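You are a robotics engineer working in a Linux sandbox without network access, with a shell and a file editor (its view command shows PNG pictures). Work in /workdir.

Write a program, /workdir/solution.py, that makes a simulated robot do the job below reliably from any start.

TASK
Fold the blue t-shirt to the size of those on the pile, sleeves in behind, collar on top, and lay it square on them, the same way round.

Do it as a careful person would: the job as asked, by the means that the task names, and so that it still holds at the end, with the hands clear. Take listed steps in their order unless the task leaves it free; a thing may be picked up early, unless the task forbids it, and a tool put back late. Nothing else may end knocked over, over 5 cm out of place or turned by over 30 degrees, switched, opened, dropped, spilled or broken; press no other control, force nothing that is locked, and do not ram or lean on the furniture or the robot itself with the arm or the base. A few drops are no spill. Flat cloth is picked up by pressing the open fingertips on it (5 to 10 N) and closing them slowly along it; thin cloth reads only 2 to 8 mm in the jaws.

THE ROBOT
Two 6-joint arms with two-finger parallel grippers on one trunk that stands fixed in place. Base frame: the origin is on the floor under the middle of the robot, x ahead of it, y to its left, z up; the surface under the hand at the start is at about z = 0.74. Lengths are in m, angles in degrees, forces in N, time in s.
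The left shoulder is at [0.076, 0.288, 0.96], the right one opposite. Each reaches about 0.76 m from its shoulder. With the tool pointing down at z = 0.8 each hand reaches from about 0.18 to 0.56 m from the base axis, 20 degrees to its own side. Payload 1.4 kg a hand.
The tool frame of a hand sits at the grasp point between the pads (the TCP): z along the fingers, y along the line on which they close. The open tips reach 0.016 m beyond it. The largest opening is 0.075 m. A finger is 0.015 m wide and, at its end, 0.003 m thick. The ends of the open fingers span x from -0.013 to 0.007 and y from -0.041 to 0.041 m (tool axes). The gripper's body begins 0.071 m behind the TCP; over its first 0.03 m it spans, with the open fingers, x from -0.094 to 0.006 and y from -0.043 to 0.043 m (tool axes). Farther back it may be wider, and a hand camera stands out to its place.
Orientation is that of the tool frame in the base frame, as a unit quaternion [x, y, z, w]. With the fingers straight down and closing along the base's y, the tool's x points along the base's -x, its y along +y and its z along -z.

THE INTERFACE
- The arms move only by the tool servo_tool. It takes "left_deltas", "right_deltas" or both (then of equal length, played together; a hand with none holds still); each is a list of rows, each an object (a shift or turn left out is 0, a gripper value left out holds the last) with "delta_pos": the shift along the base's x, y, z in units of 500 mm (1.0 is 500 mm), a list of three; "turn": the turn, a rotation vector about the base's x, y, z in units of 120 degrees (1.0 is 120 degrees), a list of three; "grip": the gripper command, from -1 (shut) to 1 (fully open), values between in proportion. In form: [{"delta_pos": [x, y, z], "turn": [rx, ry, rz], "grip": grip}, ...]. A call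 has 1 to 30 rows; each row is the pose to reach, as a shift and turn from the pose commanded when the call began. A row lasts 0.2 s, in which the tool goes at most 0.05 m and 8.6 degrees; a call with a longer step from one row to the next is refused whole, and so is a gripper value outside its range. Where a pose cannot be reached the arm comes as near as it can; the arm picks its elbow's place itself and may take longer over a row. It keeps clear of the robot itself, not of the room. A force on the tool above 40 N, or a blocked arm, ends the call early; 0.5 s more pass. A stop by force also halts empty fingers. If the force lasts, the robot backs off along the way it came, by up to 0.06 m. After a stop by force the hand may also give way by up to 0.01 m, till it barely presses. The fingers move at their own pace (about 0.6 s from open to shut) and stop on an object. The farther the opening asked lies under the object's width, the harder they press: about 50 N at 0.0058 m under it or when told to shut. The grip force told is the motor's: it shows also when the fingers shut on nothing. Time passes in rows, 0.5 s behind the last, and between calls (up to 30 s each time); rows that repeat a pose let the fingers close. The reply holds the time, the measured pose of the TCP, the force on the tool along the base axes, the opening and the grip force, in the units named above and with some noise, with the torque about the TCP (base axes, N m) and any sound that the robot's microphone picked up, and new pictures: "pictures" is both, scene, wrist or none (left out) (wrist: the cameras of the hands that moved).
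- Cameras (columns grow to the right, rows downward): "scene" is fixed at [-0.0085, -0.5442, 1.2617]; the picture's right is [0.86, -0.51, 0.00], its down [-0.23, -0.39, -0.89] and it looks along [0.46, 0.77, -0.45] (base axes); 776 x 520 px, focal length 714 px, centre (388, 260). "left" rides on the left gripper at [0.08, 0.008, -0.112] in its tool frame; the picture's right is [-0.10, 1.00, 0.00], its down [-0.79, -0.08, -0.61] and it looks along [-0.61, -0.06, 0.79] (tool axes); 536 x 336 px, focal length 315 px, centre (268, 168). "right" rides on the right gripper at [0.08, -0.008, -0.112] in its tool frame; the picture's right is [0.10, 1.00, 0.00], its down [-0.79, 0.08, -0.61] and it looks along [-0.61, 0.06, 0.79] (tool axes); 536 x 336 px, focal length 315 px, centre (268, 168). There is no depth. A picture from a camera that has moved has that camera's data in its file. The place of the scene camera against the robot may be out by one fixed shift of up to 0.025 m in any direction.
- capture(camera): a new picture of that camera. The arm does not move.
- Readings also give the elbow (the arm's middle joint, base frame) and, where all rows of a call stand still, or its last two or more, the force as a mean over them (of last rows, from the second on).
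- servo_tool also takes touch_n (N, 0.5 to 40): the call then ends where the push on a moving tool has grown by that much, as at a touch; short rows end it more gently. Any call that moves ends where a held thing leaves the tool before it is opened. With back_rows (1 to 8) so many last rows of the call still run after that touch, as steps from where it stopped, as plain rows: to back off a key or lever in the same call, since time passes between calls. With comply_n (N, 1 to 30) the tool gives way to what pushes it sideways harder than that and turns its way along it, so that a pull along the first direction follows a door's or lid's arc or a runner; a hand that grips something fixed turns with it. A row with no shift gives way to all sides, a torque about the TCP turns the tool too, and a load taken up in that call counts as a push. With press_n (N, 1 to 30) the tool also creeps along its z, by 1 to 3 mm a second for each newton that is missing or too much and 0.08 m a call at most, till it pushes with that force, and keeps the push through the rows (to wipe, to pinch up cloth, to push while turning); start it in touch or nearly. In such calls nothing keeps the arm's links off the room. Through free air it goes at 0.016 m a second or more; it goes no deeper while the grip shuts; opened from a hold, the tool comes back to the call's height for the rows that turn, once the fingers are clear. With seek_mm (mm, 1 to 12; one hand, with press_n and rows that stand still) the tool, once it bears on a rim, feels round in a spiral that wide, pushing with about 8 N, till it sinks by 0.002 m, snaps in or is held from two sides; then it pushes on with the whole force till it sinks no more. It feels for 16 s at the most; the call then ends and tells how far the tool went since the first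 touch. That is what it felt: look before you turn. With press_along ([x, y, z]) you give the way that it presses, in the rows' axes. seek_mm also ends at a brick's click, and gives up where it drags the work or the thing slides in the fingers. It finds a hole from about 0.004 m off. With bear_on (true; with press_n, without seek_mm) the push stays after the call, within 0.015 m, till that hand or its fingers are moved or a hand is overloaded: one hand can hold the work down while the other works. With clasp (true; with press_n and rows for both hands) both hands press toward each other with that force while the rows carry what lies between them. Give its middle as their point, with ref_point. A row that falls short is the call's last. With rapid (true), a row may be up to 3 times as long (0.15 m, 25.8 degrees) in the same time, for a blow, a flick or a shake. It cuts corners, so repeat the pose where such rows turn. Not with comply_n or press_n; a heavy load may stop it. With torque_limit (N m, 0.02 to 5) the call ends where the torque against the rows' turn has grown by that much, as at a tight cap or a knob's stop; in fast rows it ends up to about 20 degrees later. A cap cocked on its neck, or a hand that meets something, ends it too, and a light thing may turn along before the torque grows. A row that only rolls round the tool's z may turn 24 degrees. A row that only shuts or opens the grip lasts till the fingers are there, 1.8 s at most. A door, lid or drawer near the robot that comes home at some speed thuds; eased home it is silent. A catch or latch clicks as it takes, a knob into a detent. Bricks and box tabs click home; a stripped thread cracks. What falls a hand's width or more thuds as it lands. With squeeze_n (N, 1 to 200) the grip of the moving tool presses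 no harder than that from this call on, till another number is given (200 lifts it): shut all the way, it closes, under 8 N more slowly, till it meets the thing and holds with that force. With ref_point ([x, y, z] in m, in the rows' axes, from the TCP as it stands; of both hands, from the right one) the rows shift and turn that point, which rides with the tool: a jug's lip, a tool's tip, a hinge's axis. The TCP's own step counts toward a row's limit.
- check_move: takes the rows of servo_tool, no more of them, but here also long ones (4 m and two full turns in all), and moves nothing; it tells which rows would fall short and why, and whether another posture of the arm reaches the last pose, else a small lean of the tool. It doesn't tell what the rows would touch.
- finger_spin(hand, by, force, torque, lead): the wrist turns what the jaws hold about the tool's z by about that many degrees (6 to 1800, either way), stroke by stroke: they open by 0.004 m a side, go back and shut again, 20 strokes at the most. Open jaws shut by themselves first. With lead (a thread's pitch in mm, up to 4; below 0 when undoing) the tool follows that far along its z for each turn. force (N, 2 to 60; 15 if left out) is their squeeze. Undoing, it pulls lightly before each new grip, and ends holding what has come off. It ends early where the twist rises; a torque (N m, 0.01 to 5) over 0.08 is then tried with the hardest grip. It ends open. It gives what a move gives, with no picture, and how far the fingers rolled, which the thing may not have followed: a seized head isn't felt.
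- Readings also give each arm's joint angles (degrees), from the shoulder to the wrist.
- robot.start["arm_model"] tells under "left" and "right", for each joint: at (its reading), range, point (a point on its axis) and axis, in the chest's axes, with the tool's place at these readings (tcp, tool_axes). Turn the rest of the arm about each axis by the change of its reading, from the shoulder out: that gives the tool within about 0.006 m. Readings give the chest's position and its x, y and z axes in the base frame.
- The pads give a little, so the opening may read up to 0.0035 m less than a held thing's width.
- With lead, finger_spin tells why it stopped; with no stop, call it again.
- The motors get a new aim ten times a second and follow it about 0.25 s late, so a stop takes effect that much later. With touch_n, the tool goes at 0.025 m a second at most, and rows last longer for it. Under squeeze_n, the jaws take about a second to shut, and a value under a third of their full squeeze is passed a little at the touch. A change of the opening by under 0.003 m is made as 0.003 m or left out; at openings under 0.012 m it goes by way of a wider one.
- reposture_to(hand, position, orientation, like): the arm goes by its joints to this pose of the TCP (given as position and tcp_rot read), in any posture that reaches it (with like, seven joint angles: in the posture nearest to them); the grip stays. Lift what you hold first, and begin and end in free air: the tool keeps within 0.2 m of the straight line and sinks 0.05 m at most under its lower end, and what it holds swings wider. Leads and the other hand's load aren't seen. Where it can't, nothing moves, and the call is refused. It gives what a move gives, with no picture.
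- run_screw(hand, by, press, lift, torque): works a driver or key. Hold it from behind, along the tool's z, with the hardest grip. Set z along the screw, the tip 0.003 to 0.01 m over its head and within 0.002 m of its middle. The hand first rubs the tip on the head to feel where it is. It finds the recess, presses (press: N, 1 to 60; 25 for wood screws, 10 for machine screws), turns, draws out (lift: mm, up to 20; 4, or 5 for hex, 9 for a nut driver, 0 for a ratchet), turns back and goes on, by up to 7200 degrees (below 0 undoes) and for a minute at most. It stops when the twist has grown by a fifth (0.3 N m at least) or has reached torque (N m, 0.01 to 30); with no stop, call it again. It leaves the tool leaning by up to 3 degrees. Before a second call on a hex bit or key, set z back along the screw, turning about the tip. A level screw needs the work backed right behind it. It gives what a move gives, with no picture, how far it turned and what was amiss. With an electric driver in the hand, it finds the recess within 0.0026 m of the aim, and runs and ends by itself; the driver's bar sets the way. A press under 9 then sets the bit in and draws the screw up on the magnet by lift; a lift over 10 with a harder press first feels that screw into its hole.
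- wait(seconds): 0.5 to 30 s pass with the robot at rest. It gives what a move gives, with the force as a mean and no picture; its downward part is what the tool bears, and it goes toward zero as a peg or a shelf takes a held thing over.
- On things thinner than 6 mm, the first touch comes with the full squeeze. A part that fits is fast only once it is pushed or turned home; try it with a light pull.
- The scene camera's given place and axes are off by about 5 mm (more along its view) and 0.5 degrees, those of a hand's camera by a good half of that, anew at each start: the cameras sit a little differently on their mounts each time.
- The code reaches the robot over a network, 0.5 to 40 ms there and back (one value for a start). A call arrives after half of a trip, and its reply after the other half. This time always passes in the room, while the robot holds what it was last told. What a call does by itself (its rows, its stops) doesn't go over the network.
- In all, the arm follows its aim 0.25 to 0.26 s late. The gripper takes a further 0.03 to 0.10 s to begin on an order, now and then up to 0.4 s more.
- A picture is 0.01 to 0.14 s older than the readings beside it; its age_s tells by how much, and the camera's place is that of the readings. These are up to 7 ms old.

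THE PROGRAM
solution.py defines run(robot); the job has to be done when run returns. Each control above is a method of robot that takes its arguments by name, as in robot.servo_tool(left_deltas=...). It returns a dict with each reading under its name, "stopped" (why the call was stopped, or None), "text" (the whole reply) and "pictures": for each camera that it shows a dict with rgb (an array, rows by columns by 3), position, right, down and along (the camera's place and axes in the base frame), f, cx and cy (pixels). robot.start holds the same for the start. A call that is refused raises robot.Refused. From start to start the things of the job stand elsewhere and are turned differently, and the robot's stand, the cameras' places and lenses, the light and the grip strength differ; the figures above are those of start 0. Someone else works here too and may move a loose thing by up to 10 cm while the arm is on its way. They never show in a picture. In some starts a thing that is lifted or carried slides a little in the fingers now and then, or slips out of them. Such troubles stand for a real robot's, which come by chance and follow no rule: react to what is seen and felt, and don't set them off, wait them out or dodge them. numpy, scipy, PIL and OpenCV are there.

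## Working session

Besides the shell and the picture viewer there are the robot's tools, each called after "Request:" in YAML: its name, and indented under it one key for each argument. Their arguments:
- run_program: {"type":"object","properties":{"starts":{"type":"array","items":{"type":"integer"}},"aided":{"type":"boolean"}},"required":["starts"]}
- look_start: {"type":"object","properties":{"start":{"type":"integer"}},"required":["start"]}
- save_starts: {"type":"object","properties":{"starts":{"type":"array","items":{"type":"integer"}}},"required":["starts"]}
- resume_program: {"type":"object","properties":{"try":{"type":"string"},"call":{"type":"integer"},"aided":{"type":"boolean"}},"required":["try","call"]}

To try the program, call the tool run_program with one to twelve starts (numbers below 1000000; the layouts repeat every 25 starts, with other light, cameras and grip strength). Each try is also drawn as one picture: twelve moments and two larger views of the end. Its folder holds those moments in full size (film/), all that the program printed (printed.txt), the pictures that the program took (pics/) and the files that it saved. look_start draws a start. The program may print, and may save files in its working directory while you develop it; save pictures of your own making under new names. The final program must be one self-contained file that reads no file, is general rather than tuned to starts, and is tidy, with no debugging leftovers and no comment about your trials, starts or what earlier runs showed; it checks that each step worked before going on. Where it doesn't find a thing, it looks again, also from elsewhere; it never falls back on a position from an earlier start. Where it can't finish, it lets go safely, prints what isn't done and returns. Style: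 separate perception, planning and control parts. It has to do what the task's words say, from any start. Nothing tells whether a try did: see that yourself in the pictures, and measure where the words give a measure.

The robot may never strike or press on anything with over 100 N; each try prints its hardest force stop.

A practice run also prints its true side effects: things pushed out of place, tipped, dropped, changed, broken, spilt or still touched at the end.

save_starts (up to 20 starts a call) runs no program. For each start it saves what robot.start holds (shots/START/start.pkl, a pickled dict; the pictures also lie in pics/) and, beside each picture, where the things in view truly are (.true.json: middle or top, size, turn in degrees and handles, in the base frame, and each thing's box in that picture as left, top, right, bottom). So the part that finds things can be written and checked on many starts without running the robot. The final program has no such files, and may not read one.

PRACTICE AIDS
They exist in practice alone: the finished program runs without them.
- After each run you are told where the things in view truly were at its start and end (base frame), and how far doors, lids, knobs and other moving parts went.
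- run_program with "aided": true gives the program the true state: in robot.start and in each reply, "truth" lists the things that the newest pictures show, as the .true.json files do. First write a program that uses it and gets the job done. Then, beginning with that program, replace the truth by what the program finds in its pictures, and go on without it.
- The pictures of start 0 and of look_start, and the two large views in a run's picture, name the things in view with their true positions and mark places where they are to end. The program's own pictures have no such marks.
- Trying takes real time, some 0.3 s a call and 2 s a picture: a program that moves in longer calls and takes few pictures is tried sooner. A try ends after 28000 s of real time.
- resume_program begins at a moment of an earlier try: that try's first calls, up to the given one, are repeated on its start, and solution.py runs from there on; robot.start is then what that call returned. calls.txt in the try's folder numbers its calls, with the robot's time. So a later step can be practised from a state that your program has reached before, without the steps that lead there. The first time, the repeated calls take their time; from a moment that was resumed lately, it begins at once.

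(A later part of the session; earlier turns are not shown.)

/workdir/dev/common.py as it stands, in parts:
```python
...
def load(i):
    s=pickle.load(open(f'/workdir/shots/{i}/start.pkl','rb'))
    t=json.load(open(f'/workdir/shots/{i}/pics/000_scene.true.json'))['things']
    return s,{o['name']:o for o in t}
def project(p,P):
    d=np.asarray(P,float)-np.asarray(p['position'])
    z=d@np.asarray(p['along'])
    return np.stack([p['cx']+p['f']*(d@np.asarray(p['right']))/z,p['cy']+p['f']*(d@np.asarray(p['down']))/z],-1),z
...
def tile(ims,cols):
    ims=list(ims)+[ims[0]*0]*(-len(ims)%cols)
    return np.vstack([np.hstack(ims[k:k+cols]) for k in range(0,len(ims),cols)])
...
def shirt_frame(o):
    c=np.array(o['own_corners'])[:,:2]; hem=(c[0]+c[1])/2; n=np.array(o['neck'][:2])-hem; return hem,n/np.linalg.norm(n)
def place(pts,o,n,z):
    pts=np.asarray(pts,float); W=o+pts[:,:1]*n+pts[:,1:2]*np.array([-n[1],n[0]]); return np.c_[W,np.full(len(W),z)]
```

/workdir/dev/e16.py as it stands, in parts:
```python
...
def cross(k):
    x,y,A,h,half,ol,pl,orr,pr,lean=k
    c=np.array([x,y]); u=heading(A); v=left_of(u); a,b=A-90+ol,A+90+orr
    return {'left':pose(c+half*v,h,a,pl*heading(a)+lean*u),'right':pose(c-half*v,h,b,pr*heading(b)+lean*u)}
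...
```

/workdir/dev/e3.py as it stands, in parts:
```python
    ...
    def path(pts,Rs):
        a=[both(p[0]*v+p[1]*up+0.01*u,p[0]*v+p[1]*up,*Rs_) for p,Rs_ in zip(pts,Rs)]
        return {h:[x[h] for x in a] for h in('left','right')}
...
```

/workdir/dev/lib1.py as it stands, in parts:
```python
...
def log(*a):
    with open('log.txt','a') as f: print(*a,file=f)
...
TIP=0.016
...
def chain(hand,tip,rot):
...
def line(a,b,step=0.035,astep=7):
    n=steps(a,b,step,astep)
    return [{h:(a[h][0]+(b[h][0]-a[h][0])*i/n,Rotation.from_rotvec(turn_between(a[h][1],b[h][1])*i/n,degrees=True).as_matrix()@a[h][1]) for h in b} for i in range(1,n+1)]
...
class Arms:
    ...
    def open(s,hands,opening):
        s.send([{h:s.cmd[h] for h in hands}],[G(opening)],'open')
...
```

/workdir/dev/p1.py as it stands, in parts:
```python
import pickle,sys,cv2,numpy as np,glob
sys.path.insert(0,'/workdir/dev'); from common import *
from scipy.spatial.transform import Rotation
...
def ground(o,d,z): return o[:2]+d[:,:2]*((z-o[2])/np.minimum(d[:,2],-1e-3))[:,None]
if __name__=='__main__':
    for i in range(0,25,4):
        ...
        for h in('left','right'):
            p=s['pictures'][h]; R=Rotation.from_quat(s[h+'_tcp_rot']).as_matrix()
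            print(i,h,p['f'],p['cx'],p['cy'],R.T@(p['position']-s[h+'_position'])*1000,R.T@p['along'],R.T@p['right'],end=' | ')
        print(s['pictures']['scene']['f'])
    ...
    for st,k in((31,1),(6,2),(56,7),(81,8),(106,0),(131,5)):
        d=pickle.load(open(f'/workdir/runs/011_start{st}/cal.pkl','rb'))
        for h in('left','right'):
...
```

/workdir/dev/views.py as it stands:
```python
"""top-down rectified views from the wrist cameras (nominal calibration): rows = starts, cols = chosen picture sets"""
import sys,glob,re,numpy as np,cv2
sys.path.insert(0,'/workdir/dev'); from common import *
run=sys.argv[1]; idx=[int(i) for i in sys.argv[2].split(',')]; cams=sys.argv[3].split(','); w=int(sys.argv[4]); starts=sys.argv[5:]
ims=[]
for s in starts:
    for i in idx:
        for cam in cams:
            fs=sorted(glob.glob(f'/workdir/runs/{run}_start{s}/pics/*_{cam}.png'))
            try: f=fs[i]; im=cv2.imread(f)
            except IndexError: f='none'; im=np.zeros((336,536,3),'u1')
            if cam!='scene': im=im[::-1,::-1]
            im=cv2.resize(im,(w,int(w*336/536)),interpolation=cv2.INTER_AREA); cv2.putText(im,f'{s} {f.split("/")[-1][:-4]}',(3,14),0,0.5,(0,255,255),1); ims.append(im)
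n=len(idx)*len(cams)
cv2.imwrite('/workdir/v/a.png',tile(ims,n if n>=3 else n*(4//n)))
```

View /workdir/v/a.png

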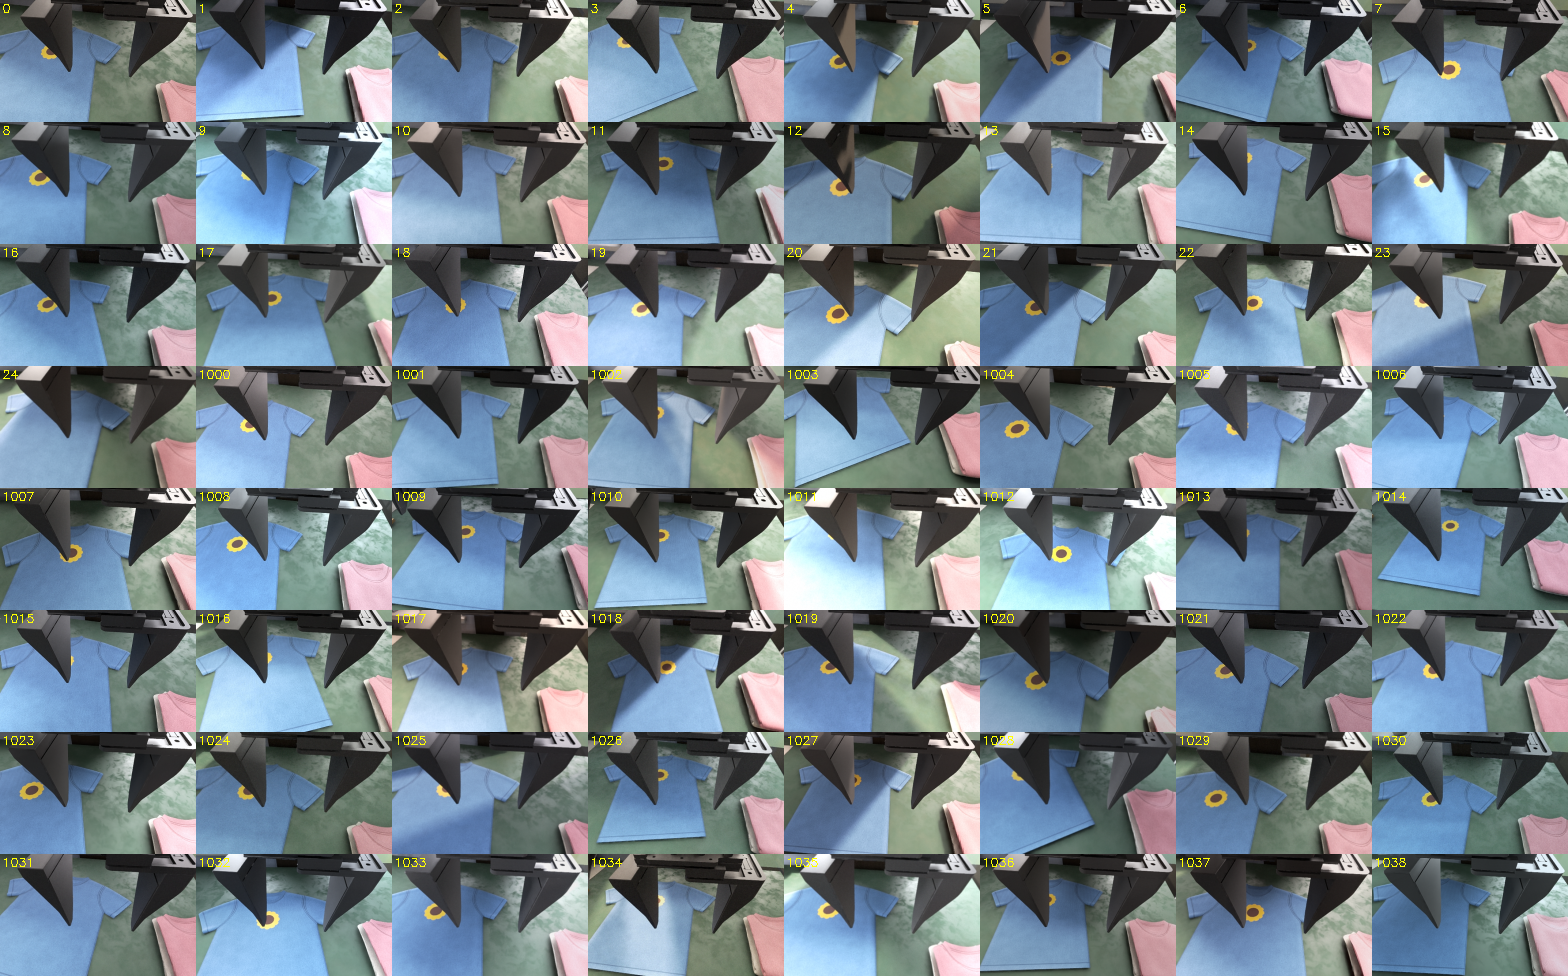

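```bash
cd /workdir; python - <<'E'
import sys; sys.path.insert(0,'dev'); from common import *
from scipy.spatial.transform import Rotation
ims=[]
FINGER=np.array([(x,y,z) for x,y,z in[(0.007,0.0375,0.016),(-0.013,0.0375,0.016),(0.007,0.041,0.016),(-0.013,0.041,0.016),(0.006,0.0375,-0.071),(-0.07,0.0375,-0.071),(0.006,0.066,-0.071),(0.006,0.066,-0.06)]])
for h in('left','right'):
    acc=[]
    for i in list(range(25))+list(range(1000,1040)):
        s,_=load(i); f=np.log(cv2.GaussianBlur(s['pictures'][h]['rgb'].astype('f4'),(0,0),1)+8)
        acc.append(np.hypot(f[...,0]-f[...,1],f[...,2]-f[...,1])<0.13)
    m=np.mean(acc,0); im=cv2.applyColorMap((m*255).astype('u1'),cv2.COLORMAP_VIRIDIS); im=(im*0.6+s['pictures'][h]['rgb'][...,::-1]*0.4).astype('u1'); im=cv2.resize(im,None,fx=1.45,fy=1.45)
    p=s['pictures'][h]; R=Rotation.from_quat(s[h+'_tcp_rot']).as_matrix()
    for sg in(1,-1):
        px,z=project(p,s[h+'_position']+(FINGER*[1,sg,1])@R.T); print(h,sg,px.round().tolist())
        cv2.polylines(im,[cv2.convexHull((px*1.45).astype('i4'))],True,(0,0,255),1)
    for x in range(0,536,50): cv2.putText(im,str(x),(int(x*1.45),10),0,.35,(255,255,255)); cv2.line(im,(int(x*1.45),12),(int(x*1.45),490),(160,160,160),1)
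    for y in range(0,336,50): cv2.putText(im,str(y),(0,int(y*1.45)),0,.35,(255,255,255)); cv2.line(im,(0,int(y*1.45)),(800,int(y*1.45)),(160,160,160),1)
    ims.append(im)
cv2.imwrite('v/a.png',tile(ims,2))
E
```

```text
left 1 [[348.0, 119.0], [345.0, 154.0], [355.0, 118.0], [352.0, 154.0], [420.0, 298.0], [381.0, 403.0], [544.0, 292.0], [515.0, 253.0]]
left -1 [[187.0, 132.0], [197.0, 166.0], [180.0, 133.0], [190.0, 166.0], [119.0, 314.0], [192.0, 410.0], [12.0, 319.0], [37.0, 281.0]]
right 1 [[350.0, 133.0], [340.0, 167.0], [357.0, 134.0], [346.0, 168.0], [420.0, 318.0], [345.0, 413.0], [527.0, 324.0], [502.0, 285.0]]
right -1 [[188.0, 120.0], [190.0, 155.0], [180.0, 119.0], [183.0, 155.0], [114.0, 303.0], [154.0, 407.0], [-12.0, 297.0], [18.0, 257.0]]
```

View /workdir/v/a.png

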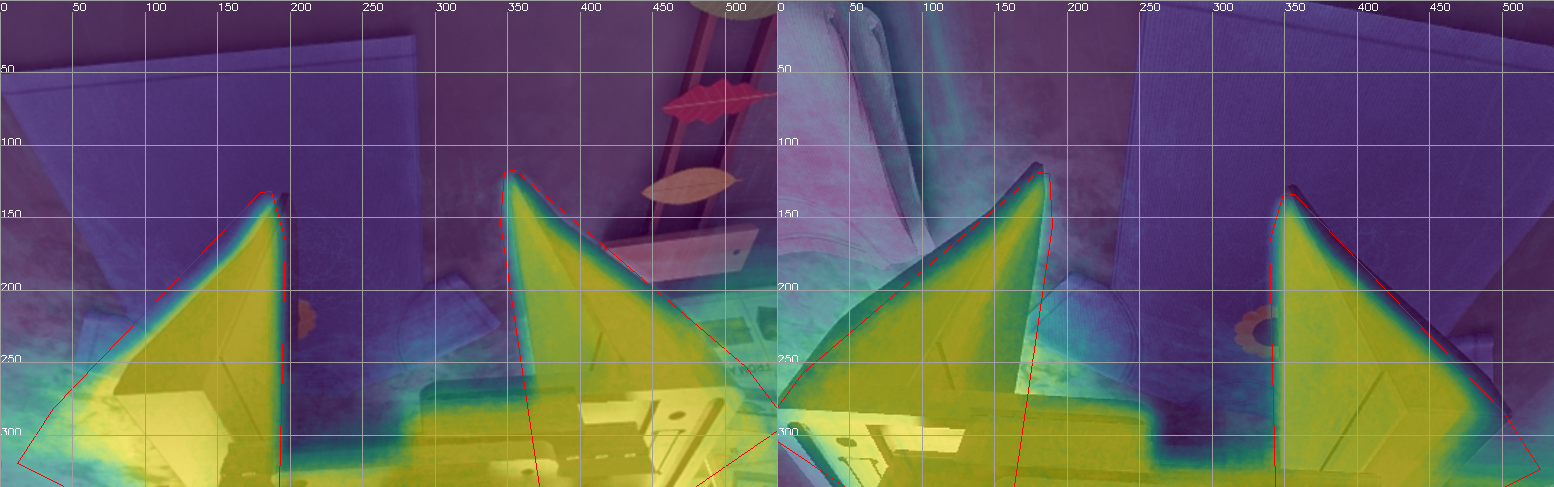

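```bash
cd /workdir; cat > dev/p2.py <<'E'
import pickle,sys,cv2,numpy as np,glob
sys.path.insert(0,'/workdir/dev'); from common import *
from lib1 import chain,TIP,UP
from scipy.spatial.transform import Rotation
from scipy.optimize import least_squares
from scipy.ndimage import map_coordinates,gaussian_filter1d
np.set_printoptions(suppress=True,precision=1,linewidth=200)
FINGER=np.array([(0.007,0.0375,0.016),(-0.013,0.0375,0.016),(0.007,0.041,0.016),(0.006,0.0375,-0.071),(-0.07,0.0375,-0.071),(0.006,0.066,-0.06)])
BODY=np.array([(0.006,0.12,-0.062),(0.006,-0.12,-0.062),(-0.09,0.14,-0.1),(-0.09,-0.14,-0.1)])
class View:
    def __init__(s,L,h):
        p=L['pictures'][h]; s.p=p; s.h=h; s.o=np.array(p['position']); s.A=np.array([p['right'],p['down'],p['along']]); s.f=p['f']; s.c=np.array([p['cx'],p['cy']])
        g=np.log(cv2.GaussianBlur(p['rgb'].astype('f4'),(0,0),0.8)+4); s.blue=g[...,2]-0.75*g[...,1]
        s.R=Rotation.from_quat(L[h+'_tcp_rot']).as_matrix(); s.tip=np.array(L[h+'_position'])+TIP*s.R[:,2]
        m=np.zeros(g.shape[:2],'u1')
        for part in(FINGER,FINGER*[1,-1,1],BODY):
            cv2.fillConvexPoly(m,cv2.convexHull(s.project(L[h+'_position']+part@s.R.T)[0].astype('i4')),1)
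        s.free=cv2.dilate(m,np.ones((23,23),'u1'))==0; s.free[[0,1,-1,-2]]=False; s.free[:,[0,1,-1,-2]]=False
    def project(s,P,e=None):
        if e is not None:
            P=(P-s.tip-e[3:])@Rotation.from_rotvec(e[:3]).as_matrix()+s.tip
        q=(P-s.o)@s.A.T; return s.c+s.f*q[:,:2]/np.maximum(q[:,2:],1e-3),q[:,2]
def samples(poly,step=0.01):
    P=[];T=[]
    for a,b in zip(poly,np.roll(poly,-1,0)):
        L=np.linalg.norm(b-a); n=max(1,int(L/step)); t=(np.arange(n)+.5)/n
        P.append(a+t[:,None]*(b-a)); T.append(np.tile((b-a)/L,(n,1)))
    return np.vstack(P),np.vstack(T)
def edges(v,P,P2,e,win):
    a,z=v.project(P,e); b,_=v.project(P2,e); t=b-a; t/=np.linalg.norm(t,axis=1,keepdims=True)+1e-9; n=np.c_[t[:,1],-t[:,0]]
    k=np.arange(-win-4,win+5); q=a[:,None]+k[None,:,None]*n[:,None]-0.5
    prof=map_coordinates(v.blue,[q[...,1],q[...,0]],order=1); ok=map_coordinates(v.free.astype('f4'),[q[...,1],q[...,0]],order=0)>0
    g=-gaussian_filter1d(prof,1.3,axis=1,order=1)*3.3; from scipy.ndimage import minimum_filter1d
    g[~minimum_filter1d(ok,7,axis=1)]=0; g[:,:4]=0; g[:,-4:]=0
    i=np.clip(g.argmax(1),1,len(k)-2); j=np.arange(len(a)); l,c,r=g[j,i-1],g[j,i],g[j,i+1]
    off=k[i]+0.5*(l-r)/np.minimum(l-2*c+r,-1e-6); good=(c>0.09)&(l>0)&(r>0)&(z>0.05)&ok[:,win+4]
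    return good,a+off[:,None]*n,n
def fit(v,P,P2):
    e=np.zeros(6); sig=np.array([.1,.1,.1,.02,.02,.02])
    for win in(40,25,12,6,4):
        good,q,n=edges(v,P,P2,e,win)
        f=lambda e:np.r_[((v.project(P[good],e)[0]-q[good])*n[good]).sum(1)/2,e/sig]
        r=least_squares(f,e,loss='soft_l1',f_scale=win/8,x_scale=sig); e=r.x
    v.obs=(P[good],q[good],n[good])
    return e,good.sum(),np.median(np.abs(f(e)[:-6]))*2
if __name__=='__main__':
  allv={}
  for st in(6,31,56,81,106,131):
    d=pickle.load(open(f'runs/011_start{st}/cal.pkl','rb'))
    o,n=shirt_frame([o for o in d[0]['last']['truth'] if 'blue' in o['name']][0]); S,T=samples(OUT); P=place(S,o,n,.743); P2=place(S+T*0.002,o,n,.743)
    for h in('left','right'):
        for i,x in enumerate(d[:9]):
            v=View(x['last'],h); e,N,m=fit(v,P,P2); v.e=e; v.L={k:x['last'][k] for k in x['last'] if k.startswith(h)}; allv.setdefault((st,h),[]).append(v)
            if st in(31,56): print(st,h,i,N,'%.2f'%m,'rot tool',np.degrees(v.R.T@e[:3]),'base',np.degrees(e[:3]),'tip base',e[3:]*1000)
  for vs in allv.values():
    for v in vs: v.blue=v.free=v.p=None
  pickle.dump({k:[v.__dict__ for v in vs] for k,vs in allv.items()},open('v/cal.pkl','wb'))
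E
python dev/p2.py
```

```text
31 left 0 59 0.34 rot tool [-1.3  1.4  0. ] base [ 1.3  1.4 -0. ] tip base [ 5.2  5.6 -7.4]
31 left 1 90 0.34 rot tool [-2.7  0.9 -0.9] base [2.5 1.  1.3] tip base [ 5.3  8.4 -3.8]
31 left 2 76 0.42 rot tool [-3.1  1.7 -1.2] base [2.8 1.7 1.7] tip base [ 3.5  1.7 -2.5]
31 left 3 75 0.68 rot tool [-0.6  0.9  0.3] base [0.7 0.9 0. ] tip base [ -0.1   8.4 -15. ]
31 left 4 48 0.62 rot tool [-2.9 -1.5 -1. ] base [ 2.2 -1.5  2.2] tip base [ -4.5  -4.  -25.7]
31 left 5 47 0.59 rot tool [ 0.8 -0.2  2.3] base [ 0.3 -0.2 -2.4] tip base [ -3.3  13.2 -10.3]
31 left 6 25 0.07 rot tool [-2.   0.7 -0.3] base [2.  0.7 0.3] tip base [-1.   7.9 -0.8]
31 left 7 103 0.27 rot tool [ 0.4  3.2 -1.2] base [2.4 2.1 1.1] tip base [ 2.   0.3 -2.7]
31 left 8 76 0.35 rot tool [ 1.9  3.1 -1.4] base [2.6 2.6 1.2] tip base [-0.4 -4.8 -3.1]
31 right 0 71 0.52 rot tool [1.8 0.6 0.3] base [-1.8  0.6 -0.3] tip base [ 1.4 -3.6 -5.4]
31 right 1 86 0.42 rot tool [1.8 0.2 0.1] base [-1.8  0.2 -0.4] tip base [ 4.2 -5.3 -7.8]
31 right 2 72 0.55 rot tool [2.2 1.6 0.2] base [-2.2  1.6 -0.6] tip base [ 2.9  1.  -2.7]
31 right 3 59 0.61 rot tool [ 1.1 -2.1 -0.5] base [-1.2 -2.1  0. ] tip base [ -1.    4.2 -37.5]
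31 right 4 38 0.61 rot tool [ 3.4 -3.1  0.4] base [-2.9 -3.1 -1.9] tip base [  3.8  16.7 -41.6]
31 right 5 41 0.29 rot tool [-2.6 -3.4 -3.8] base [ 0.7 -3.4  4.5] tip base [ 10.5 -16.  -30.8]
31 right 6 38 0.10 rot tool [ 7.  -4.2  1.2] base [-7.  -4.2 -1.2] tip base [-24.2   8.8  -5.1]
31 right 7 107 0.35 rot tool [-0.2  2.4 -0.1] base [-2.   1.3  0.1] tip base [ 1.2 -2.2 -5. ]
31 right 8 99 0.54 rot tool [-1.3  1.9  0.4] base [-1.6  1.6 -0.2] tip base [-1.2 -0.6 -8.7]
56 left 0 60 0.18 rot tool [-2.1  2.  -0.3] base [2.1 2.  0.3] tip base [-3.7  3.7 -0.4]
56 left 1 90 0.29 rot tool [-2.8  0.9 -0.4] base [2.7 0.9 0.9] tip base [-2.7  7.6 -4. ]
56 left 2 75 0.38 rot tool [-3.2  1.7 -0.8] base [3.  1.7 1.3] tip base [-4.8  0.7 -2.3]
56 left 3 78 0.67 rot tool [-1.1  1.1  0.5] base [ 1.2  1.1 -0. ] tip base [ -7.8   7.4 -15.4]
56 left 4 50 0.66 rot tool [-2.8 -1.6 -0.5] base [ 2.3 -1.6  1.7] tip base [-13.3  -2.4 -27.7]
56 left 5 47 0.47 rot tool [ 0.4 -0.4  2.6] base [ 0.8 -0.4 -2.6] tip base [-12.1  12.4 -12.7]
56 left 6 37 0.12 rot tool [-2.1  1.5 -0.3] base [2.1 1.5 0.3] tip base [-3.   7.9 -0.9]
56 left 7 102 0.28 rot tool [ 0.4  3.2 -0.8] base [2.5 2.1 0.8] tip base [-2.7  7.2 -1.5]
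56 left 8 74 0.36 rot tool [ 1.8  3.  -1.1] base [2.6 2.5 0.9] tip base [-2.5  2.5 -2.8]
56 right 0 69 0.51 rot tool [1.9 0.7 0.6] base [-1.9  0.7 -0.6] tip base [ 8.4 -0.9 -3.6]
56 right 1 86 0.45 rot tool [1.9 0.2 0.4] base [-1.8  0.2 -0.7] tip base [ 8.5 -2.3 -4.5]
56 right 2 73 0.51 rot tool [2.1 1.3 0.4] base [-2.   1.3 -0.8] tip base [ 7.4  2.5 -1.4]
56 right 3 58 0.58 rot tool [ 1.5 -2.1  0.1] base [-1.4 -2.1 -0.7] tip base [  1.4   9.8 -31.2]
56 right 4 38 0.60 rot tool [ 3.3 -3.6  0.8] base [-2.7 -3.6 -2.1] tip base [  5.2  18.  -38. ]
56 right 5 40 0.38 rot tool [-1.8 -3.1 -2.8] base [ 0.4 -3.1  3.3] tip base [ 11.  -10.9 -23.5]
56 right 6 36 0.16 rot tool [ 3.1 -1.3  0.8] base [-3.1 -1.3 -0.8] tip base [  7.1   2.3 -10.8]
56 right 7 107 0.35 rot tool [-0.1  2.3  0.4] base [-1.9  1.3 -0.4] tip base [-0.3  3.3 -2.6]
56 right 8 97 0.45 rot tool [-1.3  2.   0.7] base [-1.7  1.7 -0.5] tip base [-3.5  4.6 -4.4]
```

```bash
cd /workdir; cat > dev/p3.py <<'E'
import pickle,sys,numpy as np
sys.path.insert(0,'/workdir/dev'); from common import *
from lib1 import chain,TIP,UP
from scipy.spatial.transform import Rotation
from scipy.optimize import least_squares
np.set_printoptions(suppress=True,precision=2,linewidth=200)
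D=pickle.load(open('v/cal.pkl','rb')); keys=list(D)
def proj(v,P,e):
    P=(P-v['tip']-e[3:])@Rotation.from_rotvec(e[:3]).as_matrix()+v['tip']; q=(P-v['o'])@v['A'].T; return v['c']+v['f']*q[:,:2]/q[:,2:]
for k in keys:
    for v in D[k]:
        q,_,P,A=chain(k[1],v['tip'],v['R']); v['J']=np.vstack([A.T,np.cross(A,v['tip']-P).T]); v['q']=q
        com=v['tip']-0.11*v['R'][:,2]-0.02*v['R'][:,0]
        tq=lambda p,j:np.cross(A[j],p-P[j])@-UP
        v['tau']=np.array([0,(1.0*tq(P[2],1)+1.0*tq(P[3],1)+1.0*tq(com,1)),(1.0*tq(P[3],2)+1.0*tq(com,2)),tq(com,3),tq(com,4),tq(com,5)])*9.8
        P,q,n=v['obs']; r=((proj(v,P,v['e'])-q)*n).sum(1); g=np.abs(r)<2; v['obs']=(P[g],q[g],n[g])
        if k[0]==31: print(k,v['q'].round(),v['tau'])
use=[0,1,2,6,7,8,3,5]
def res(x,sj,sm,sv):
    out=[]; c=x[:6]; K=x[6:12]; B=x[12:18]; dz,grow=x[18:20]; y=x[20:].reshape(len(keys),-1)
    for k,yy in zip(keys,y):
        for i in use:
            v=D[k][i]; d=np.radians(c+K*v['tau']+B*np.tanh(v['tau']/0.05)+yy[:6]); e=v['J']@d
            w=v['R']@np.radians(yy[6:9]); e[:3]+=w; e[3:]+=v['R']@yy[9:12]/1000+np.cross(w,v['tip']-v['o'])
            P,q,n=v['obs']; r=((proj(v,P+UP*dz/1000,e)-q)*n).sum(1)+grow; out.append(r/2)
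        out+=[yy[:6]/sj,yy[6:9]/0.3,yy[9:12]/sm]
    out+=[c/2,K/1,B/1]
    return np.concatenate(out)
x=np.zeros(20+12*len(keys))
r=least_squares(res,x,args=(1,2.5,0),loss='soft_l1',max_nfev=15); x=r.x
print('c',x[:6],'K',x[6:12],'B',x[12:18],x[18:20],'rms px',np.median(np.abs(r.fun))*2*1.48)
for k,y in zip(keys,x[20:].reshape(len(keys),-1)): print(k,y)
E
time python dev/p3.py
```

```text
(31, 'left') [-17.  14.  94.  71.  -0. -17.] [ 0.    6.65  4.71 -0.22  0.07  0.  ]
(31, 'left') [-42.  -1.  95.  79.   6. -41.] [0.   4.68 4.88 0.01 0.07 0.  ]
(31, 'left') [-31.  16.  75.  80.   5. -31.] [0.   6.94 4.85 0.03 0.05 0.  ]
(31, 'left') [-22.  -2.  83.  76.   9. -20.] [ 0.    4.65  4.93  0.37 -0.03  0.  ]
(31, 'left') [-25.  30.  58.  70.  10. -23.] [ 0.    8.94  5.11  0.37 -0.03  0.  ]
(31, 'left') [-25.  30.  91.  36.  10. -23.] [ 0.    8.96  5.12  0.38 -0.03  0.  ]
(31, 'left') [-28.  16. 111.  53.   0. -28.] [ 0.    6.42  4.34 -0.21  0.1  -0.  ]
(31, 'left') [-24.  -2.  95.  79.  -6.  36.] [ 0.    4.61  4.88  0.01 -0.06  0.  ]
(31, 'left') [-17.  19.  71.  81.  -9.  63.] [ 0.    7.48  4.92  0.12 -0.09 -0.02]
(31, 'right') [32. 17. 85. 77.  0. 32.] [ 0.    7.08  4.75 -0.19 -0.13 -0.  ]
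(31, 'right') [42. -1. 95. 79. -7. 41.] [ 0.    4.69  4.88  0.02 -0.07 -0.  ]
(31, 'right') [31. 16. 75. 80. -5. 31.] [ 0.    6.96  4.84  0.03 -0.05  0.  ]
(31, 'right') [22. -2. 82. 76. -9. 20.] [0.   4.67 4.91 0.36 0.03 0.  ]
(31, 'right') [ 25.  30.  57.  70. -10.  23.] [ 0.    8.97  5.09  0.37  0.04 -0.  ]
(31, 'right') [ 25.  30.  91.  36. -10.  23.] [ 0.    8.98  5.11  0.37  0.04 -0.  ]
(31, 'right') [ 28.  15. 111.  53.  -0.  28.] [ 0.    6.4   4.35 -0.2  -0.1   0.  ]
(31, 'right') [ 24.  -2.  96.  78.   6. -35.] [ 0.    4.63  4.88  0.01  0.06 -0.  ]
(31, 'right') [ 17.  19.  71.  81.   9. -62.] [0.   7.48 4.93 0.13 0.09 0.02]
c [ 0.2   2.14 -2.29  2.25 -0.05 -0.14] K [-0.   -0.1   0.14 -0.61  3.99 -0.  ] B [-0.    0.28 -0.39  0.24 -0.07  0.09] [3.04 0.43] rms px 0.9564124910236939
(6, 'left') [-0.84  0.09 -0.    0.35  1.73 -1.    0.21  0.08 -0.1  -2.67  0.52  0.11]
(6, 'right') [ 0.53 -0.14 -0.03 -0.26 -1.5   0.89 -0.29  0.15  0.18  2.22 -3.24  2.32]
(31, 'left') [-0.68  0.22 -0.3   0.53  1.62 -1.11  0.13  0.23 -0.13 -3.72  2.89 -1.04]
(31, 'right') [ 0.65 -0.19  0.1  -0.34 -1.64  0.69 -0.44  0.01  0.11  2.21 -3.35  2.54]
(56, 'left') [-0.56  0.33 -0.47  0.68  1.54 -0.56  0.09  0.12 -0.1   5.26  2.3  -2.59]
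(56, 'right') [ 0.64 -0.29  0.08 -0.21 -1.68  1.2  -0.44 -0.08  0.07 -2.67 -0.67  1.15]
(81, 'left') [-0.76  0.21  0.1   0.15  1.74 -1.21  0.01  0.19 -0.15 -3.93  4.89  2.13]
(81, 'right') [ 0.7  -0.   -0.34 -0.04 -1.7   1.12 -0.25 -0.08  0.19 -0.62 -5.07  7.84]
(106, 'left') [ -0.8    0.27   0.1    0.21   1.79  -1.34  -0.16   0.64  -0.1  -10.35   0.33   2.89]
(106, 'right') [ 0.59 -0.43  0.72 -0.86 -1.56  1.08 -0.18  0.08  0.1   1.83 -1.9   1.07]
(131, 'left') [-0.25  0.46 -0.39  0.45  1.36 -0.68  0.4   0.05 -0.13 -1.25  2.99  1.07]
(131, 'right') [ 0.73 -0.19  0.09 -0.3  -1.7   0.43 -0.34 -0.18  0.58 -0.25 -5.99  2.67]
real	0m12.915s
user	0m15.319s
sys	0m0.177s
```

```bash
cd /workdir; cat > dev/p4.py <<'E'
from p2 import *
E={'left':[],'right':[]}
for i in [0,1000,1025,1,1001,1026,2,1002,1027,4,1004,1029,8,1008,1033,10,1010,1035,13,1013,1038,6,1006,1031]:
    s,t=load(i)
    if 'blue t-shirt' not in t: continue
    o,n=shirt_frame(t['blue t-shirt']); S,T=samples(OUT); P=place(S,o,n,.746); P2=place(S+T*0.002,o,n,.746)
    print(i,(o*1000).round(),end=' ')
    for h in('left','right'):
        v=View(s,h); e,N,m=fit(v,P,P2); print('|',(v.tip*100).round(),N,'%.2f'%m,np.degrees(e[:3]),(e[3:]*1000).round(),end=' ')
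    print()
E
cd dev; python p4.py
```

```text
0 [217. -50.] | [32.  8. 94.] 61 0.72 [ 1.5 -3.6 -3.1] [ 6. -6.  2.] | [ 32. -23.  94.] 61 0.45 [-1.  -0.6  4.1] [ 2.  0. -3.] 
1000 [217. -50.] | [26.  8. 98.] 72 0.35 [ 0.9 -3.9 -3.9] [ 1. -3. -0.] | [ 32. -23.  98.] 71 0.37 [-0.7  0.1  4. ] [ 6.  0. -3.] 
1025 [217. -50.] | [32.  9. 94.] 63 0.58 [ 1.4 -2.9 -3. ] [ 1. -5.  5.] | [ 34. -20.  94.] 60 0.37 [-1.3  0.1  3.3] [ 5. -4. -2.] 
1 [277.   7.] | [36. 17. 94.] 63 0.37 [-1.5 -2.4 -0.8] [-4.  1.  2.] | [ 31. -11.  96.] 87 0.14 [-3.1  1.5  1.4] [ 2. -7. -2.] 
1001 [277.   7.] | [31. 13. 96.] 65 0.17 [-0.8 -2.2 -1. ] [-0. -5.  2.] | [ 31. -11.  97.] 90 0.25 [-2.9  0.6  1.2] [ 4. -6.  2.] 
1026 [277.   7.] | [30. 15. 97.] 67 0.18 [-1.4 -2.3 -1.1] [ 1. -6. -3.] | [26. -7. 99.] 120 0.14 [-3.3  0.5  0.9] [ 5. -7.  5.] 
2 [218.  62.] | [34. 20. 96.] 67 0.56 [-1.5  0.1  0.2] [-3. -4.  5.] | [32. -9. 94.] 66 0.30 [-0.3  1.1  1.2] [-2. -8.  1.] 
1002 [218.  62.] | [33. 21. 94.] 66 0.63 [-1.8  0.6  0.3] [ 2. -2.  2.] | [26. -8. 97.] 83 0.33 [-1.1  2.4  1.1] [10. -6.  0.] 
1027 [218.  62.] | [34. 20. 94.] 63 0.56 [-1.4  0.4 -0.1] [ 5. -1. -6.] | [26. -8. 99.] 88 0.36 [-0.9  1.8  0.6] [ 5. -5. -0.] 
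4 [194.  23.] | [26.  7. 96.] 63 0.34 [-0.3  0.3  8.7] [-0.  1. -2.] | [ 29. -17.  98.] 71 0.41 [-1.5 -2.   1.4] [ 5.  2. -2.] 
1004 [194.  23.] | [32. 10. 94.] 62 0.48 [-0.3  0.9  9.2] [-5.  1.  6.] | [ 34. -20.  94.] 50 0.51 [-1.7 -3.   2.1] [ 7.  2. -9.] 
1029 [194.  23.] | [32. 10. 94.] 61 0.47 [-0.1  0.7  8.7] [-2. -2.  1.] | [ 34. -20.  97.] 52 0.47 [-1.4 -2.7  1.9] [ 5.  4. -8.] 
8 [222. -10.] | [32. 10. 94.] 47 0.51 [-0.8 -0.6 -3.2] [  6.  13. -11.] | [ 35. -19.  94.] 52 0.44 [-0.2 -0.4  3.6] [ 10.   1. -15.] 
1008 [222. -10.] | [31. 13. 94.] 47 0.30 [ 1.  -0.5 -2.9] [ 2.  2. -4.] | [ 34. -21.  96.] 55 0.39 [-0.6 -0.7  3.8] [ 3.  2. -9.] 
1033 [222. -10.] | [32. 10. 94.] 58 0.37 [ 0.6  0.1 -3.5] [ 6.  6. -0.] | [ 36. -17.  94.] 53 0.39 [-0.3 -0.8  3.5] [ 10.  -2. -17.] 
10 [244.   2.] | [30. 15. 98.] 70 0.28 [0.5 1.9 1.9] [ 4.  8. -4.] | [ 31. -12.  94.] 67 0.26 [-1.2  1.1  0.5] [ 9. -3.  1.] 
1010 [244.   3.] | [35. 18. 94.] 61 0.70 [1.1 3.1 2.5] [ 5.  3. -1.] | [26. -9. 99.] 127 0.19 [-1.7  0.5 -0.2] [ 5. -1.  0.] 
1035 [244.   2.] | [30. 14. 96.] 63 0.37 [1.3 2.6 2.1] [ 5.  9. -1.] | [ 36. -16.  94.] 52 0.43 [-0.4  0.1  0.9] [10. -1. -8.] 
13 [275.  40.] | [30. 16. 96.] 68 0.10 [1.  3.4 1.6] [2. 5. 2.] | [ 31. -11.  94.] 84 0.27 [-1.2 -3.6  4.9] [2. 6. 5.] 
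1013 [275.  40.] | [30. 14. 99.] 62 0.08 [0.3 3.4 1.9] [-1.  7.  5.] | [ 32. -11.  94.] 83 0.33 [-1.2 -3.1  4.8] [7. 5. 8.] 
1038 [275.  40.] | [30. 16. 99.] 76 0.11 [0.3 3.1 1.5] [-1.  8.  4.] | [ 31. -13.  94.] 89 0.30 [-1.3 -4.2  5. ] [ 7.  3. -1.] 
6 [248.  71.] | [34. 20. 94.] 54 0.23 [ 1.5  1.6 -0.1] [ 4.  2. -3.] | [ 25. -10. 100.] 105 0.24 [-1.7 -0.3 -0.4] [-1. -6. -5.] 
1006 [248.  71.] | [ 28.  17. 100.] 91 0.25 [2.3 2.5 0.8] [14.  7. -5.] | [ 31. -13.  98.] 80 0.53 [-1.9  1.  -0.2] [ 5. -6.  2.] 
1031 [248.  71.] | [38. 20. 94.] 53 0.30 [1.1 0.6 0.1] [  2.   5. -14.] | [ 31. -12.  94.] 65 0.54 [-2.   2.  -0.2] [ 8. -1. -1.] 
```

```bash
cd /workdir; grep -vE "TRUTH|ease|unwind" runs/023_start15/log.txt | cut -c1-150 | sed 's/  */ /g' | head -100
```

```text
VAR {'arc': 0.62}
places 0.327 (np.float64(0.223950024150536), array([ 0.41 , -0.031]), 50, np.float64(-0.16999999999999998), np.float64(0.6744673665290272), np.float64
stance 0 10 0 10
[above] #1 t=4.2 wall=3
 l [0.407 0.001 0.785] err [ 1. -3. 5.] [-0. -1. -0.] F [-0.1 -0.4 0.7] gap 0.06 0.0
 r [ 0.462 -0.277 0.784] err [ 1. -0. 4.] [-0. -0. -0.] F [ 0.6 -0.5 1.5] gap 0.06 0.0
[press] #2 t=7.1 wall=25
 l [0.406 0.002 0.744] err [ 12. -12. 25.] [-2. -3. -0.] F [-0.4 -0.6 8.3] gap 0.06 0.1
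 r [ 0.461 -0.278 0.741] err [15. 0. 18.] [-0. -3. -0.] F [ 0.6 -0. 8. ] gap 0.06 0.1
[close] #3 t=15.8 wall=111
 l [0.406 0.003 0.744] err [ 13. -12. 25.] [-2. -3. 0.] F [0.3 0. 8.8] gap 0.0036 54.6
 r [ 0.462 -0.278 0.741] err [15. -0. 17.] [-0. -3. -0.] F [-1.1 0. 8.2] gap 0.0034 48.3
[hang] #4 t=21.4 wall=150
 l [0.433 0.222 0.978] err [-1. -2. -2.] [-0. 0. -1.] F [ 3. -1.8 1. ] gap 0.0034 54.9
 r [0.652 0.033 0.974] err [-4. -3. -6.] [-0. 1. -0.] F [-8.1 -3.8 -2.2] gap 0.0034 48.5
[lay] #5 t=25.1 wall=171
 l [0.302 0.062 0.766] err [ 4. -0. 4.] [ 0. -0. -0.] F [ 0.6 0. -0.2] gap 0.0034 55.2
 r [ 0.525 -0.12 0.764] err [3. 4. 2.] [ 1. -1. 0.] F [-6.6 -2. 0.3] gap 0.0034 48.6
[open] #6 t=26.0 wall=177
 l [0.302 0.063 0.765] err [4. 0. 3.] [ 0. -1. -0.] F [ 1. -0.9 0.4] gap 0.0203 0.1
 r [ 0.525 -0.121 0.765] err [3. 4. 3.] [ 1. -1. 0.] F [ 1. 0.9 -0.2] gap 0.0203 0.1
[plough] #7 t=27.8 wall=185
 l [0.267 0.025 0.75 ] err [1. 0. 1.] [-1. -0. -0.] F [-0.2 2.6 0.3] gap 0.0203 0.0
 r [ 0.49 -0.162 0.747] err [ 0. 1. -2.] [-0. 0. 0.] F [ 3.1 1.6 -0.2] gap 0.0203 0.1
[away] #8 t=28.7 wall=190
 l [0.265 0.024 0.807] err [-1. -1. -2.] [-0. 0. -0.] F [ 0.5 2.5 -2.8] gap 0.0203 0.1
 r [ 0.488 -0.163 0.806] err [-2. 0. -3.] [-0. 0. 0.] F [ 0.2 0.2 -1.7] gap 0.0203 0.1
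[] #9 t=29.8 wall=191
 l [0.266 0.024 0.926] err [ 0. -0. -3.] [ 0. 0. -0.] F [-0.2 3.2 -1.8] gap 0.0203 0.0
 r [ 0.491 -0.163 0.924] err [ 1. -0. -5.] [-0. 0. -0.] F [-5.6 -2.1 -2.2] gap 0.0203 0.1
[] #10 t=33.9 wall=197
 r [ 0.272 -0.301 0.98 ] err [ 2. -1. 0.] [-0. -0. 0.] F [3.1 0.6 2. ] gap 0.075 0.1
 l [0.426 0.116 1.014] err [-1. -2. -3.] [0. 0. 0.] F [ 3.4 -5.7 0.7] gap 0.075 0.0
[above] #11 t=38.6 wall=203
 r [ 0.331 -0.664 0.773] err [-0. -0. 3.] [-0. -0. 0.] F [-7.1 11.3 0.9] gap 0.075 0.1
[down] #12 t=39.7 wall=205
 r [ 0.332 -0.666 0.755] err [ 1. -2. 4.] [-0. -0. 0.] F [ 0.3 -1. 1. ] gap 0.075 0.0
[push] #13 t=44.8 wall=218
 r [ 0.332 -0.273 0.751] err [ 1. -4. 0.] [-1. -0. -0.] F [ 1. -1.4 -1. ] gap 0.075 0.1
[] #14 t=49.1 wall=221
 r [ 0.359 -0.25 0.959] err [-1. 0. -1.] [ 0. 0. -0.] F [-3.7 -1.5 -2.9] gap 0.075 0.0
[look1] #15 t=51.5 wall=224
 r [ 0.351 -0.225 0.956] err [ 11. -29. 5.] [ 29. -18. -58.] F [1.5 0.6 0.4] gap 0.075 0.1
 l [0.426 0.116 1.014] err [-1. -2. -4.] [-0. 0. 0.] F [ 0.6 -2. 0.8] gap 0.075 0.0
 >> right hand out of reach, approached as far as the arm can: row 9 (row 9: the arm would meet the other arm; short by 0.003 m and 6.0 degrees)
pile {'pink': ([0.3, -0.176], -83.0), 'cream': ([0.311, -0.169], -83.0)}
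neck 0.19227455775638821 -0.009670844404368528
[] #16 t=53.7 wall=226
 r [ 0.271 -0.3 0.98 ] err [ 1. -0. 0.] [-1. 1. 1.] F [3.4 1.4 1.6] gap 0.075 0.0
stanceF 5 0 28
[] #17 t=59.1 wall=230
 l [0.449 0.143 0.891] err [0. 2. 1.] [ 1. 1. -0.] F [ 6.6 -1.6 1.7] gap 0.065 0.1
[above] #18 t=62.0 wall=232
 l [0.452 0.142 0.786] err [3. 2. 6.] [ 0. 0. -0.] F [ 1.5 -1.9 0.2] gap 0.065 0.0
 r [0.35 0.022 0.783] err [ 0. -0. 3.] [-0. -0. -0.] F [0.6 1.1 2.2] gap 0.065 0.0
[press] #19 t=65.1 wall=247
 l [0.45 0.141 0.745] err [14. -5. 21.] [-1. -3. 0.] F [ 1.2 -0.2 6.2] gap 0.065 0.0
 r [0.35 0.025 0.751] err [17. 22. 29.] [ 4. -3. 0.] F [-2.4 -3.3 11.5] gap 0.065 0.0
[close] #20 t=73.9 wall=324
 l [0.45 0.139 0.745] err [15. -7. 20.] [-2. -2. 0.] F [-0.9 -0.1 6.1] gap 0.007 10.2
 r [0.351 0.03 0.749] err [18. 26. 28.] [ 5. -4. 1.] F [-1.8 -0.8 9.4] gap 0.0086 6.4
[hang] #21 t=80.2 wall=408
 l [ 0.346 -0.121 1.116] err [-7. 3. 4.] [ 0. 2. -0.] F [-4. 3.6 -3.4] gap 0.0067 7.9
 r [ 0.202 -0.141 1.143] err [6. 3. 1.] [-1. -1. 1.] F [1.2 1.5 1.4] gap 0.0049 46.4
[lay] #22 t=83.4 wall=436
 l [ 0.363 -0.271 0.933] err [-9. 2. 1.] [ 0. 1. -1.] F [-7.2 9.1 -1.8] gap 0.0067 8.4
 r [ 0.222 -0.293 0.963] err [ 8. -1. 1.] [-0. -2. 1.] F [ 1.4 -0.4 1.3] gap 0.0049 46.4
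[lay] #23 t=86.7 wall=472
 l [ 0.345 -0.096 0.809] err [-5. -1. 1.] [ 0. 1. -0.] F [ 1.8 -3.3 -0.2] gap 0.0067 8.6
 r [ 0.196 -0.11 0.81 ] err [4. 3. 2.] [ 1. -0. 1.] F [-1.7 -4.7 1.4] gap 0.0049 46.7
[open] #24 t=87.7 wall=482
 l [ 0.345 -0.095 0.809] err [-4. -0. 1.] [ 1. 1. -0.] F [ 2.8 -3.7 -0.6] gap 0.0198 0.1
 r [ 0.196 -0.11 0.81 ] err [4. 3. 2.] [ 1. -0. 1.] F [ 1.5 -0.4 0.8] gap 0.0199 0.0
[plough] #25 t=89.6 wall=496
 l [ 0.342 -0.032 0.795] err [-1. 3. 1.] [1. 0. 0.] F [ 4.7 -4.8 -1.9] gap 0.0198 0.0
 r [ 0.185 -0.055 0.795] err [-1. -1. 1.] [-0. 0. 1.] F [-0.9 -2.3 -0.2] gap 0.0199 0.0
[away] #26 t=90.5 wall=502
 l [ 0.342 -0.031 0.853] err [-0. 3. -1.] [1. 0. 0.] F [-0.2 0.4 -2. ] gap 0.0198 0.1
 r [ 0.185 -0.056 0.851] err [-1. -2. -3.] [-0. 1. 1.] F [ 0.4 0.8 -1.9] gap 0.0199 0.1
[] #27 t=91.6 wall=505
 l [ 0.344 -0.034 0.952] err [ 2. 1. -2.] [1. 0. 0.] F [-3.9 2.6 -2.9] gap 0.0198 0.1
 r [ 0.186 -0.055 0.951] err [ 1. -1. -3.] [-0. 1. 1.] F [ 0.8 -1. -2.7] gap 0.0199 0.0
[] #28 t=94.0 wall=506
 l [0.274 0.299 0.984] err [ 4. -1. 4.] [-0. -0. -0.] F [ 3.2 -1. -0.5] gap 0.0749 0.0
[look2] #29 t=98.7 wall=511
 r [ 0.28 -0.218 0.993] err [ 0. 1. -1.] [-0. -0. -0.] F [-1.3 -1.4 -0.5] gap 0.0749 0.1
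pile {'pink': ([0.3, -0.176], -83.0), 'cream': ([0.311, -0.169], -83.0)}
[above] #30 t=105.2 wall=515
 r [ 0.312 -0.076 0.902] err [-0. -0. 2.] [-0. -0. -0.] F [-4. -4.5 -1.8] gap 0.0749 0.2
[above] #31 t=106.8 wall=518
 r [ 0.303 -0.045 0.773] err [-1. 2. 3.] [-0. -0. 0.] F [-0.6 -1.5 2.3] gap 0.0749 0.2
[down] #32 t=107.9 wall=521
 r [ 0.304 -0.045 0.755] err [-0. 2. 4.] [-0. -0. 0.] F [0.8 0.2 0.9] gap 0.0749 0.1
[push] #33 t=113.0 wall=575
 r [ 0.303 -0.43 0.75 ] err [-1. 6. -1.] [ 1. -0. 1.] F [-1.3 1.5 1.4] gap 0.0749 0.1
[] #34 t=117.4 wall=584
 r [ 0.358 -0.25 0.96 ] err [-2. -0. -0.] [-0. 0. 0.] F [-7.2 -1.7 -4.1] gap 0.0749 0.1
[look3] #35 t=120.3 wall=587
 r [ 0.279 -0.531 0.996] err [0. 0. 2.] [-0. -0. 0.] F [-3.6 2.6 0.6] gap 0.0749 0.1
pile {'pink': ([0.304, -0.531], -83.0), 'cream': ([0.317, -0.519], -87.0)}
```

```bash
cd /workdir; python dev/views.py 023 1 left 390 53 128 153 15 14 7 6; cp v/a.png v/b.png; python - <<'E'
import sys; sys.path.insert(0,'dev'); from common import *
ims=[cv2.imread('v/b.png')]
row=[]
for s in (53,15,14,6):
    import glob
    f=sorted(glob.glob(f'runs/023_start{s}/pics/*_right.png'))[1]; row.append(cv2.resize(cv2.imread(f)[::-1,::-1],(390,244),interpolation=cv2.INTER_AREA))
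cv2.imwrite('v/a.png',np.vstack(ims+[np.hstack(row)]))
E
```

```text
(no output)
```

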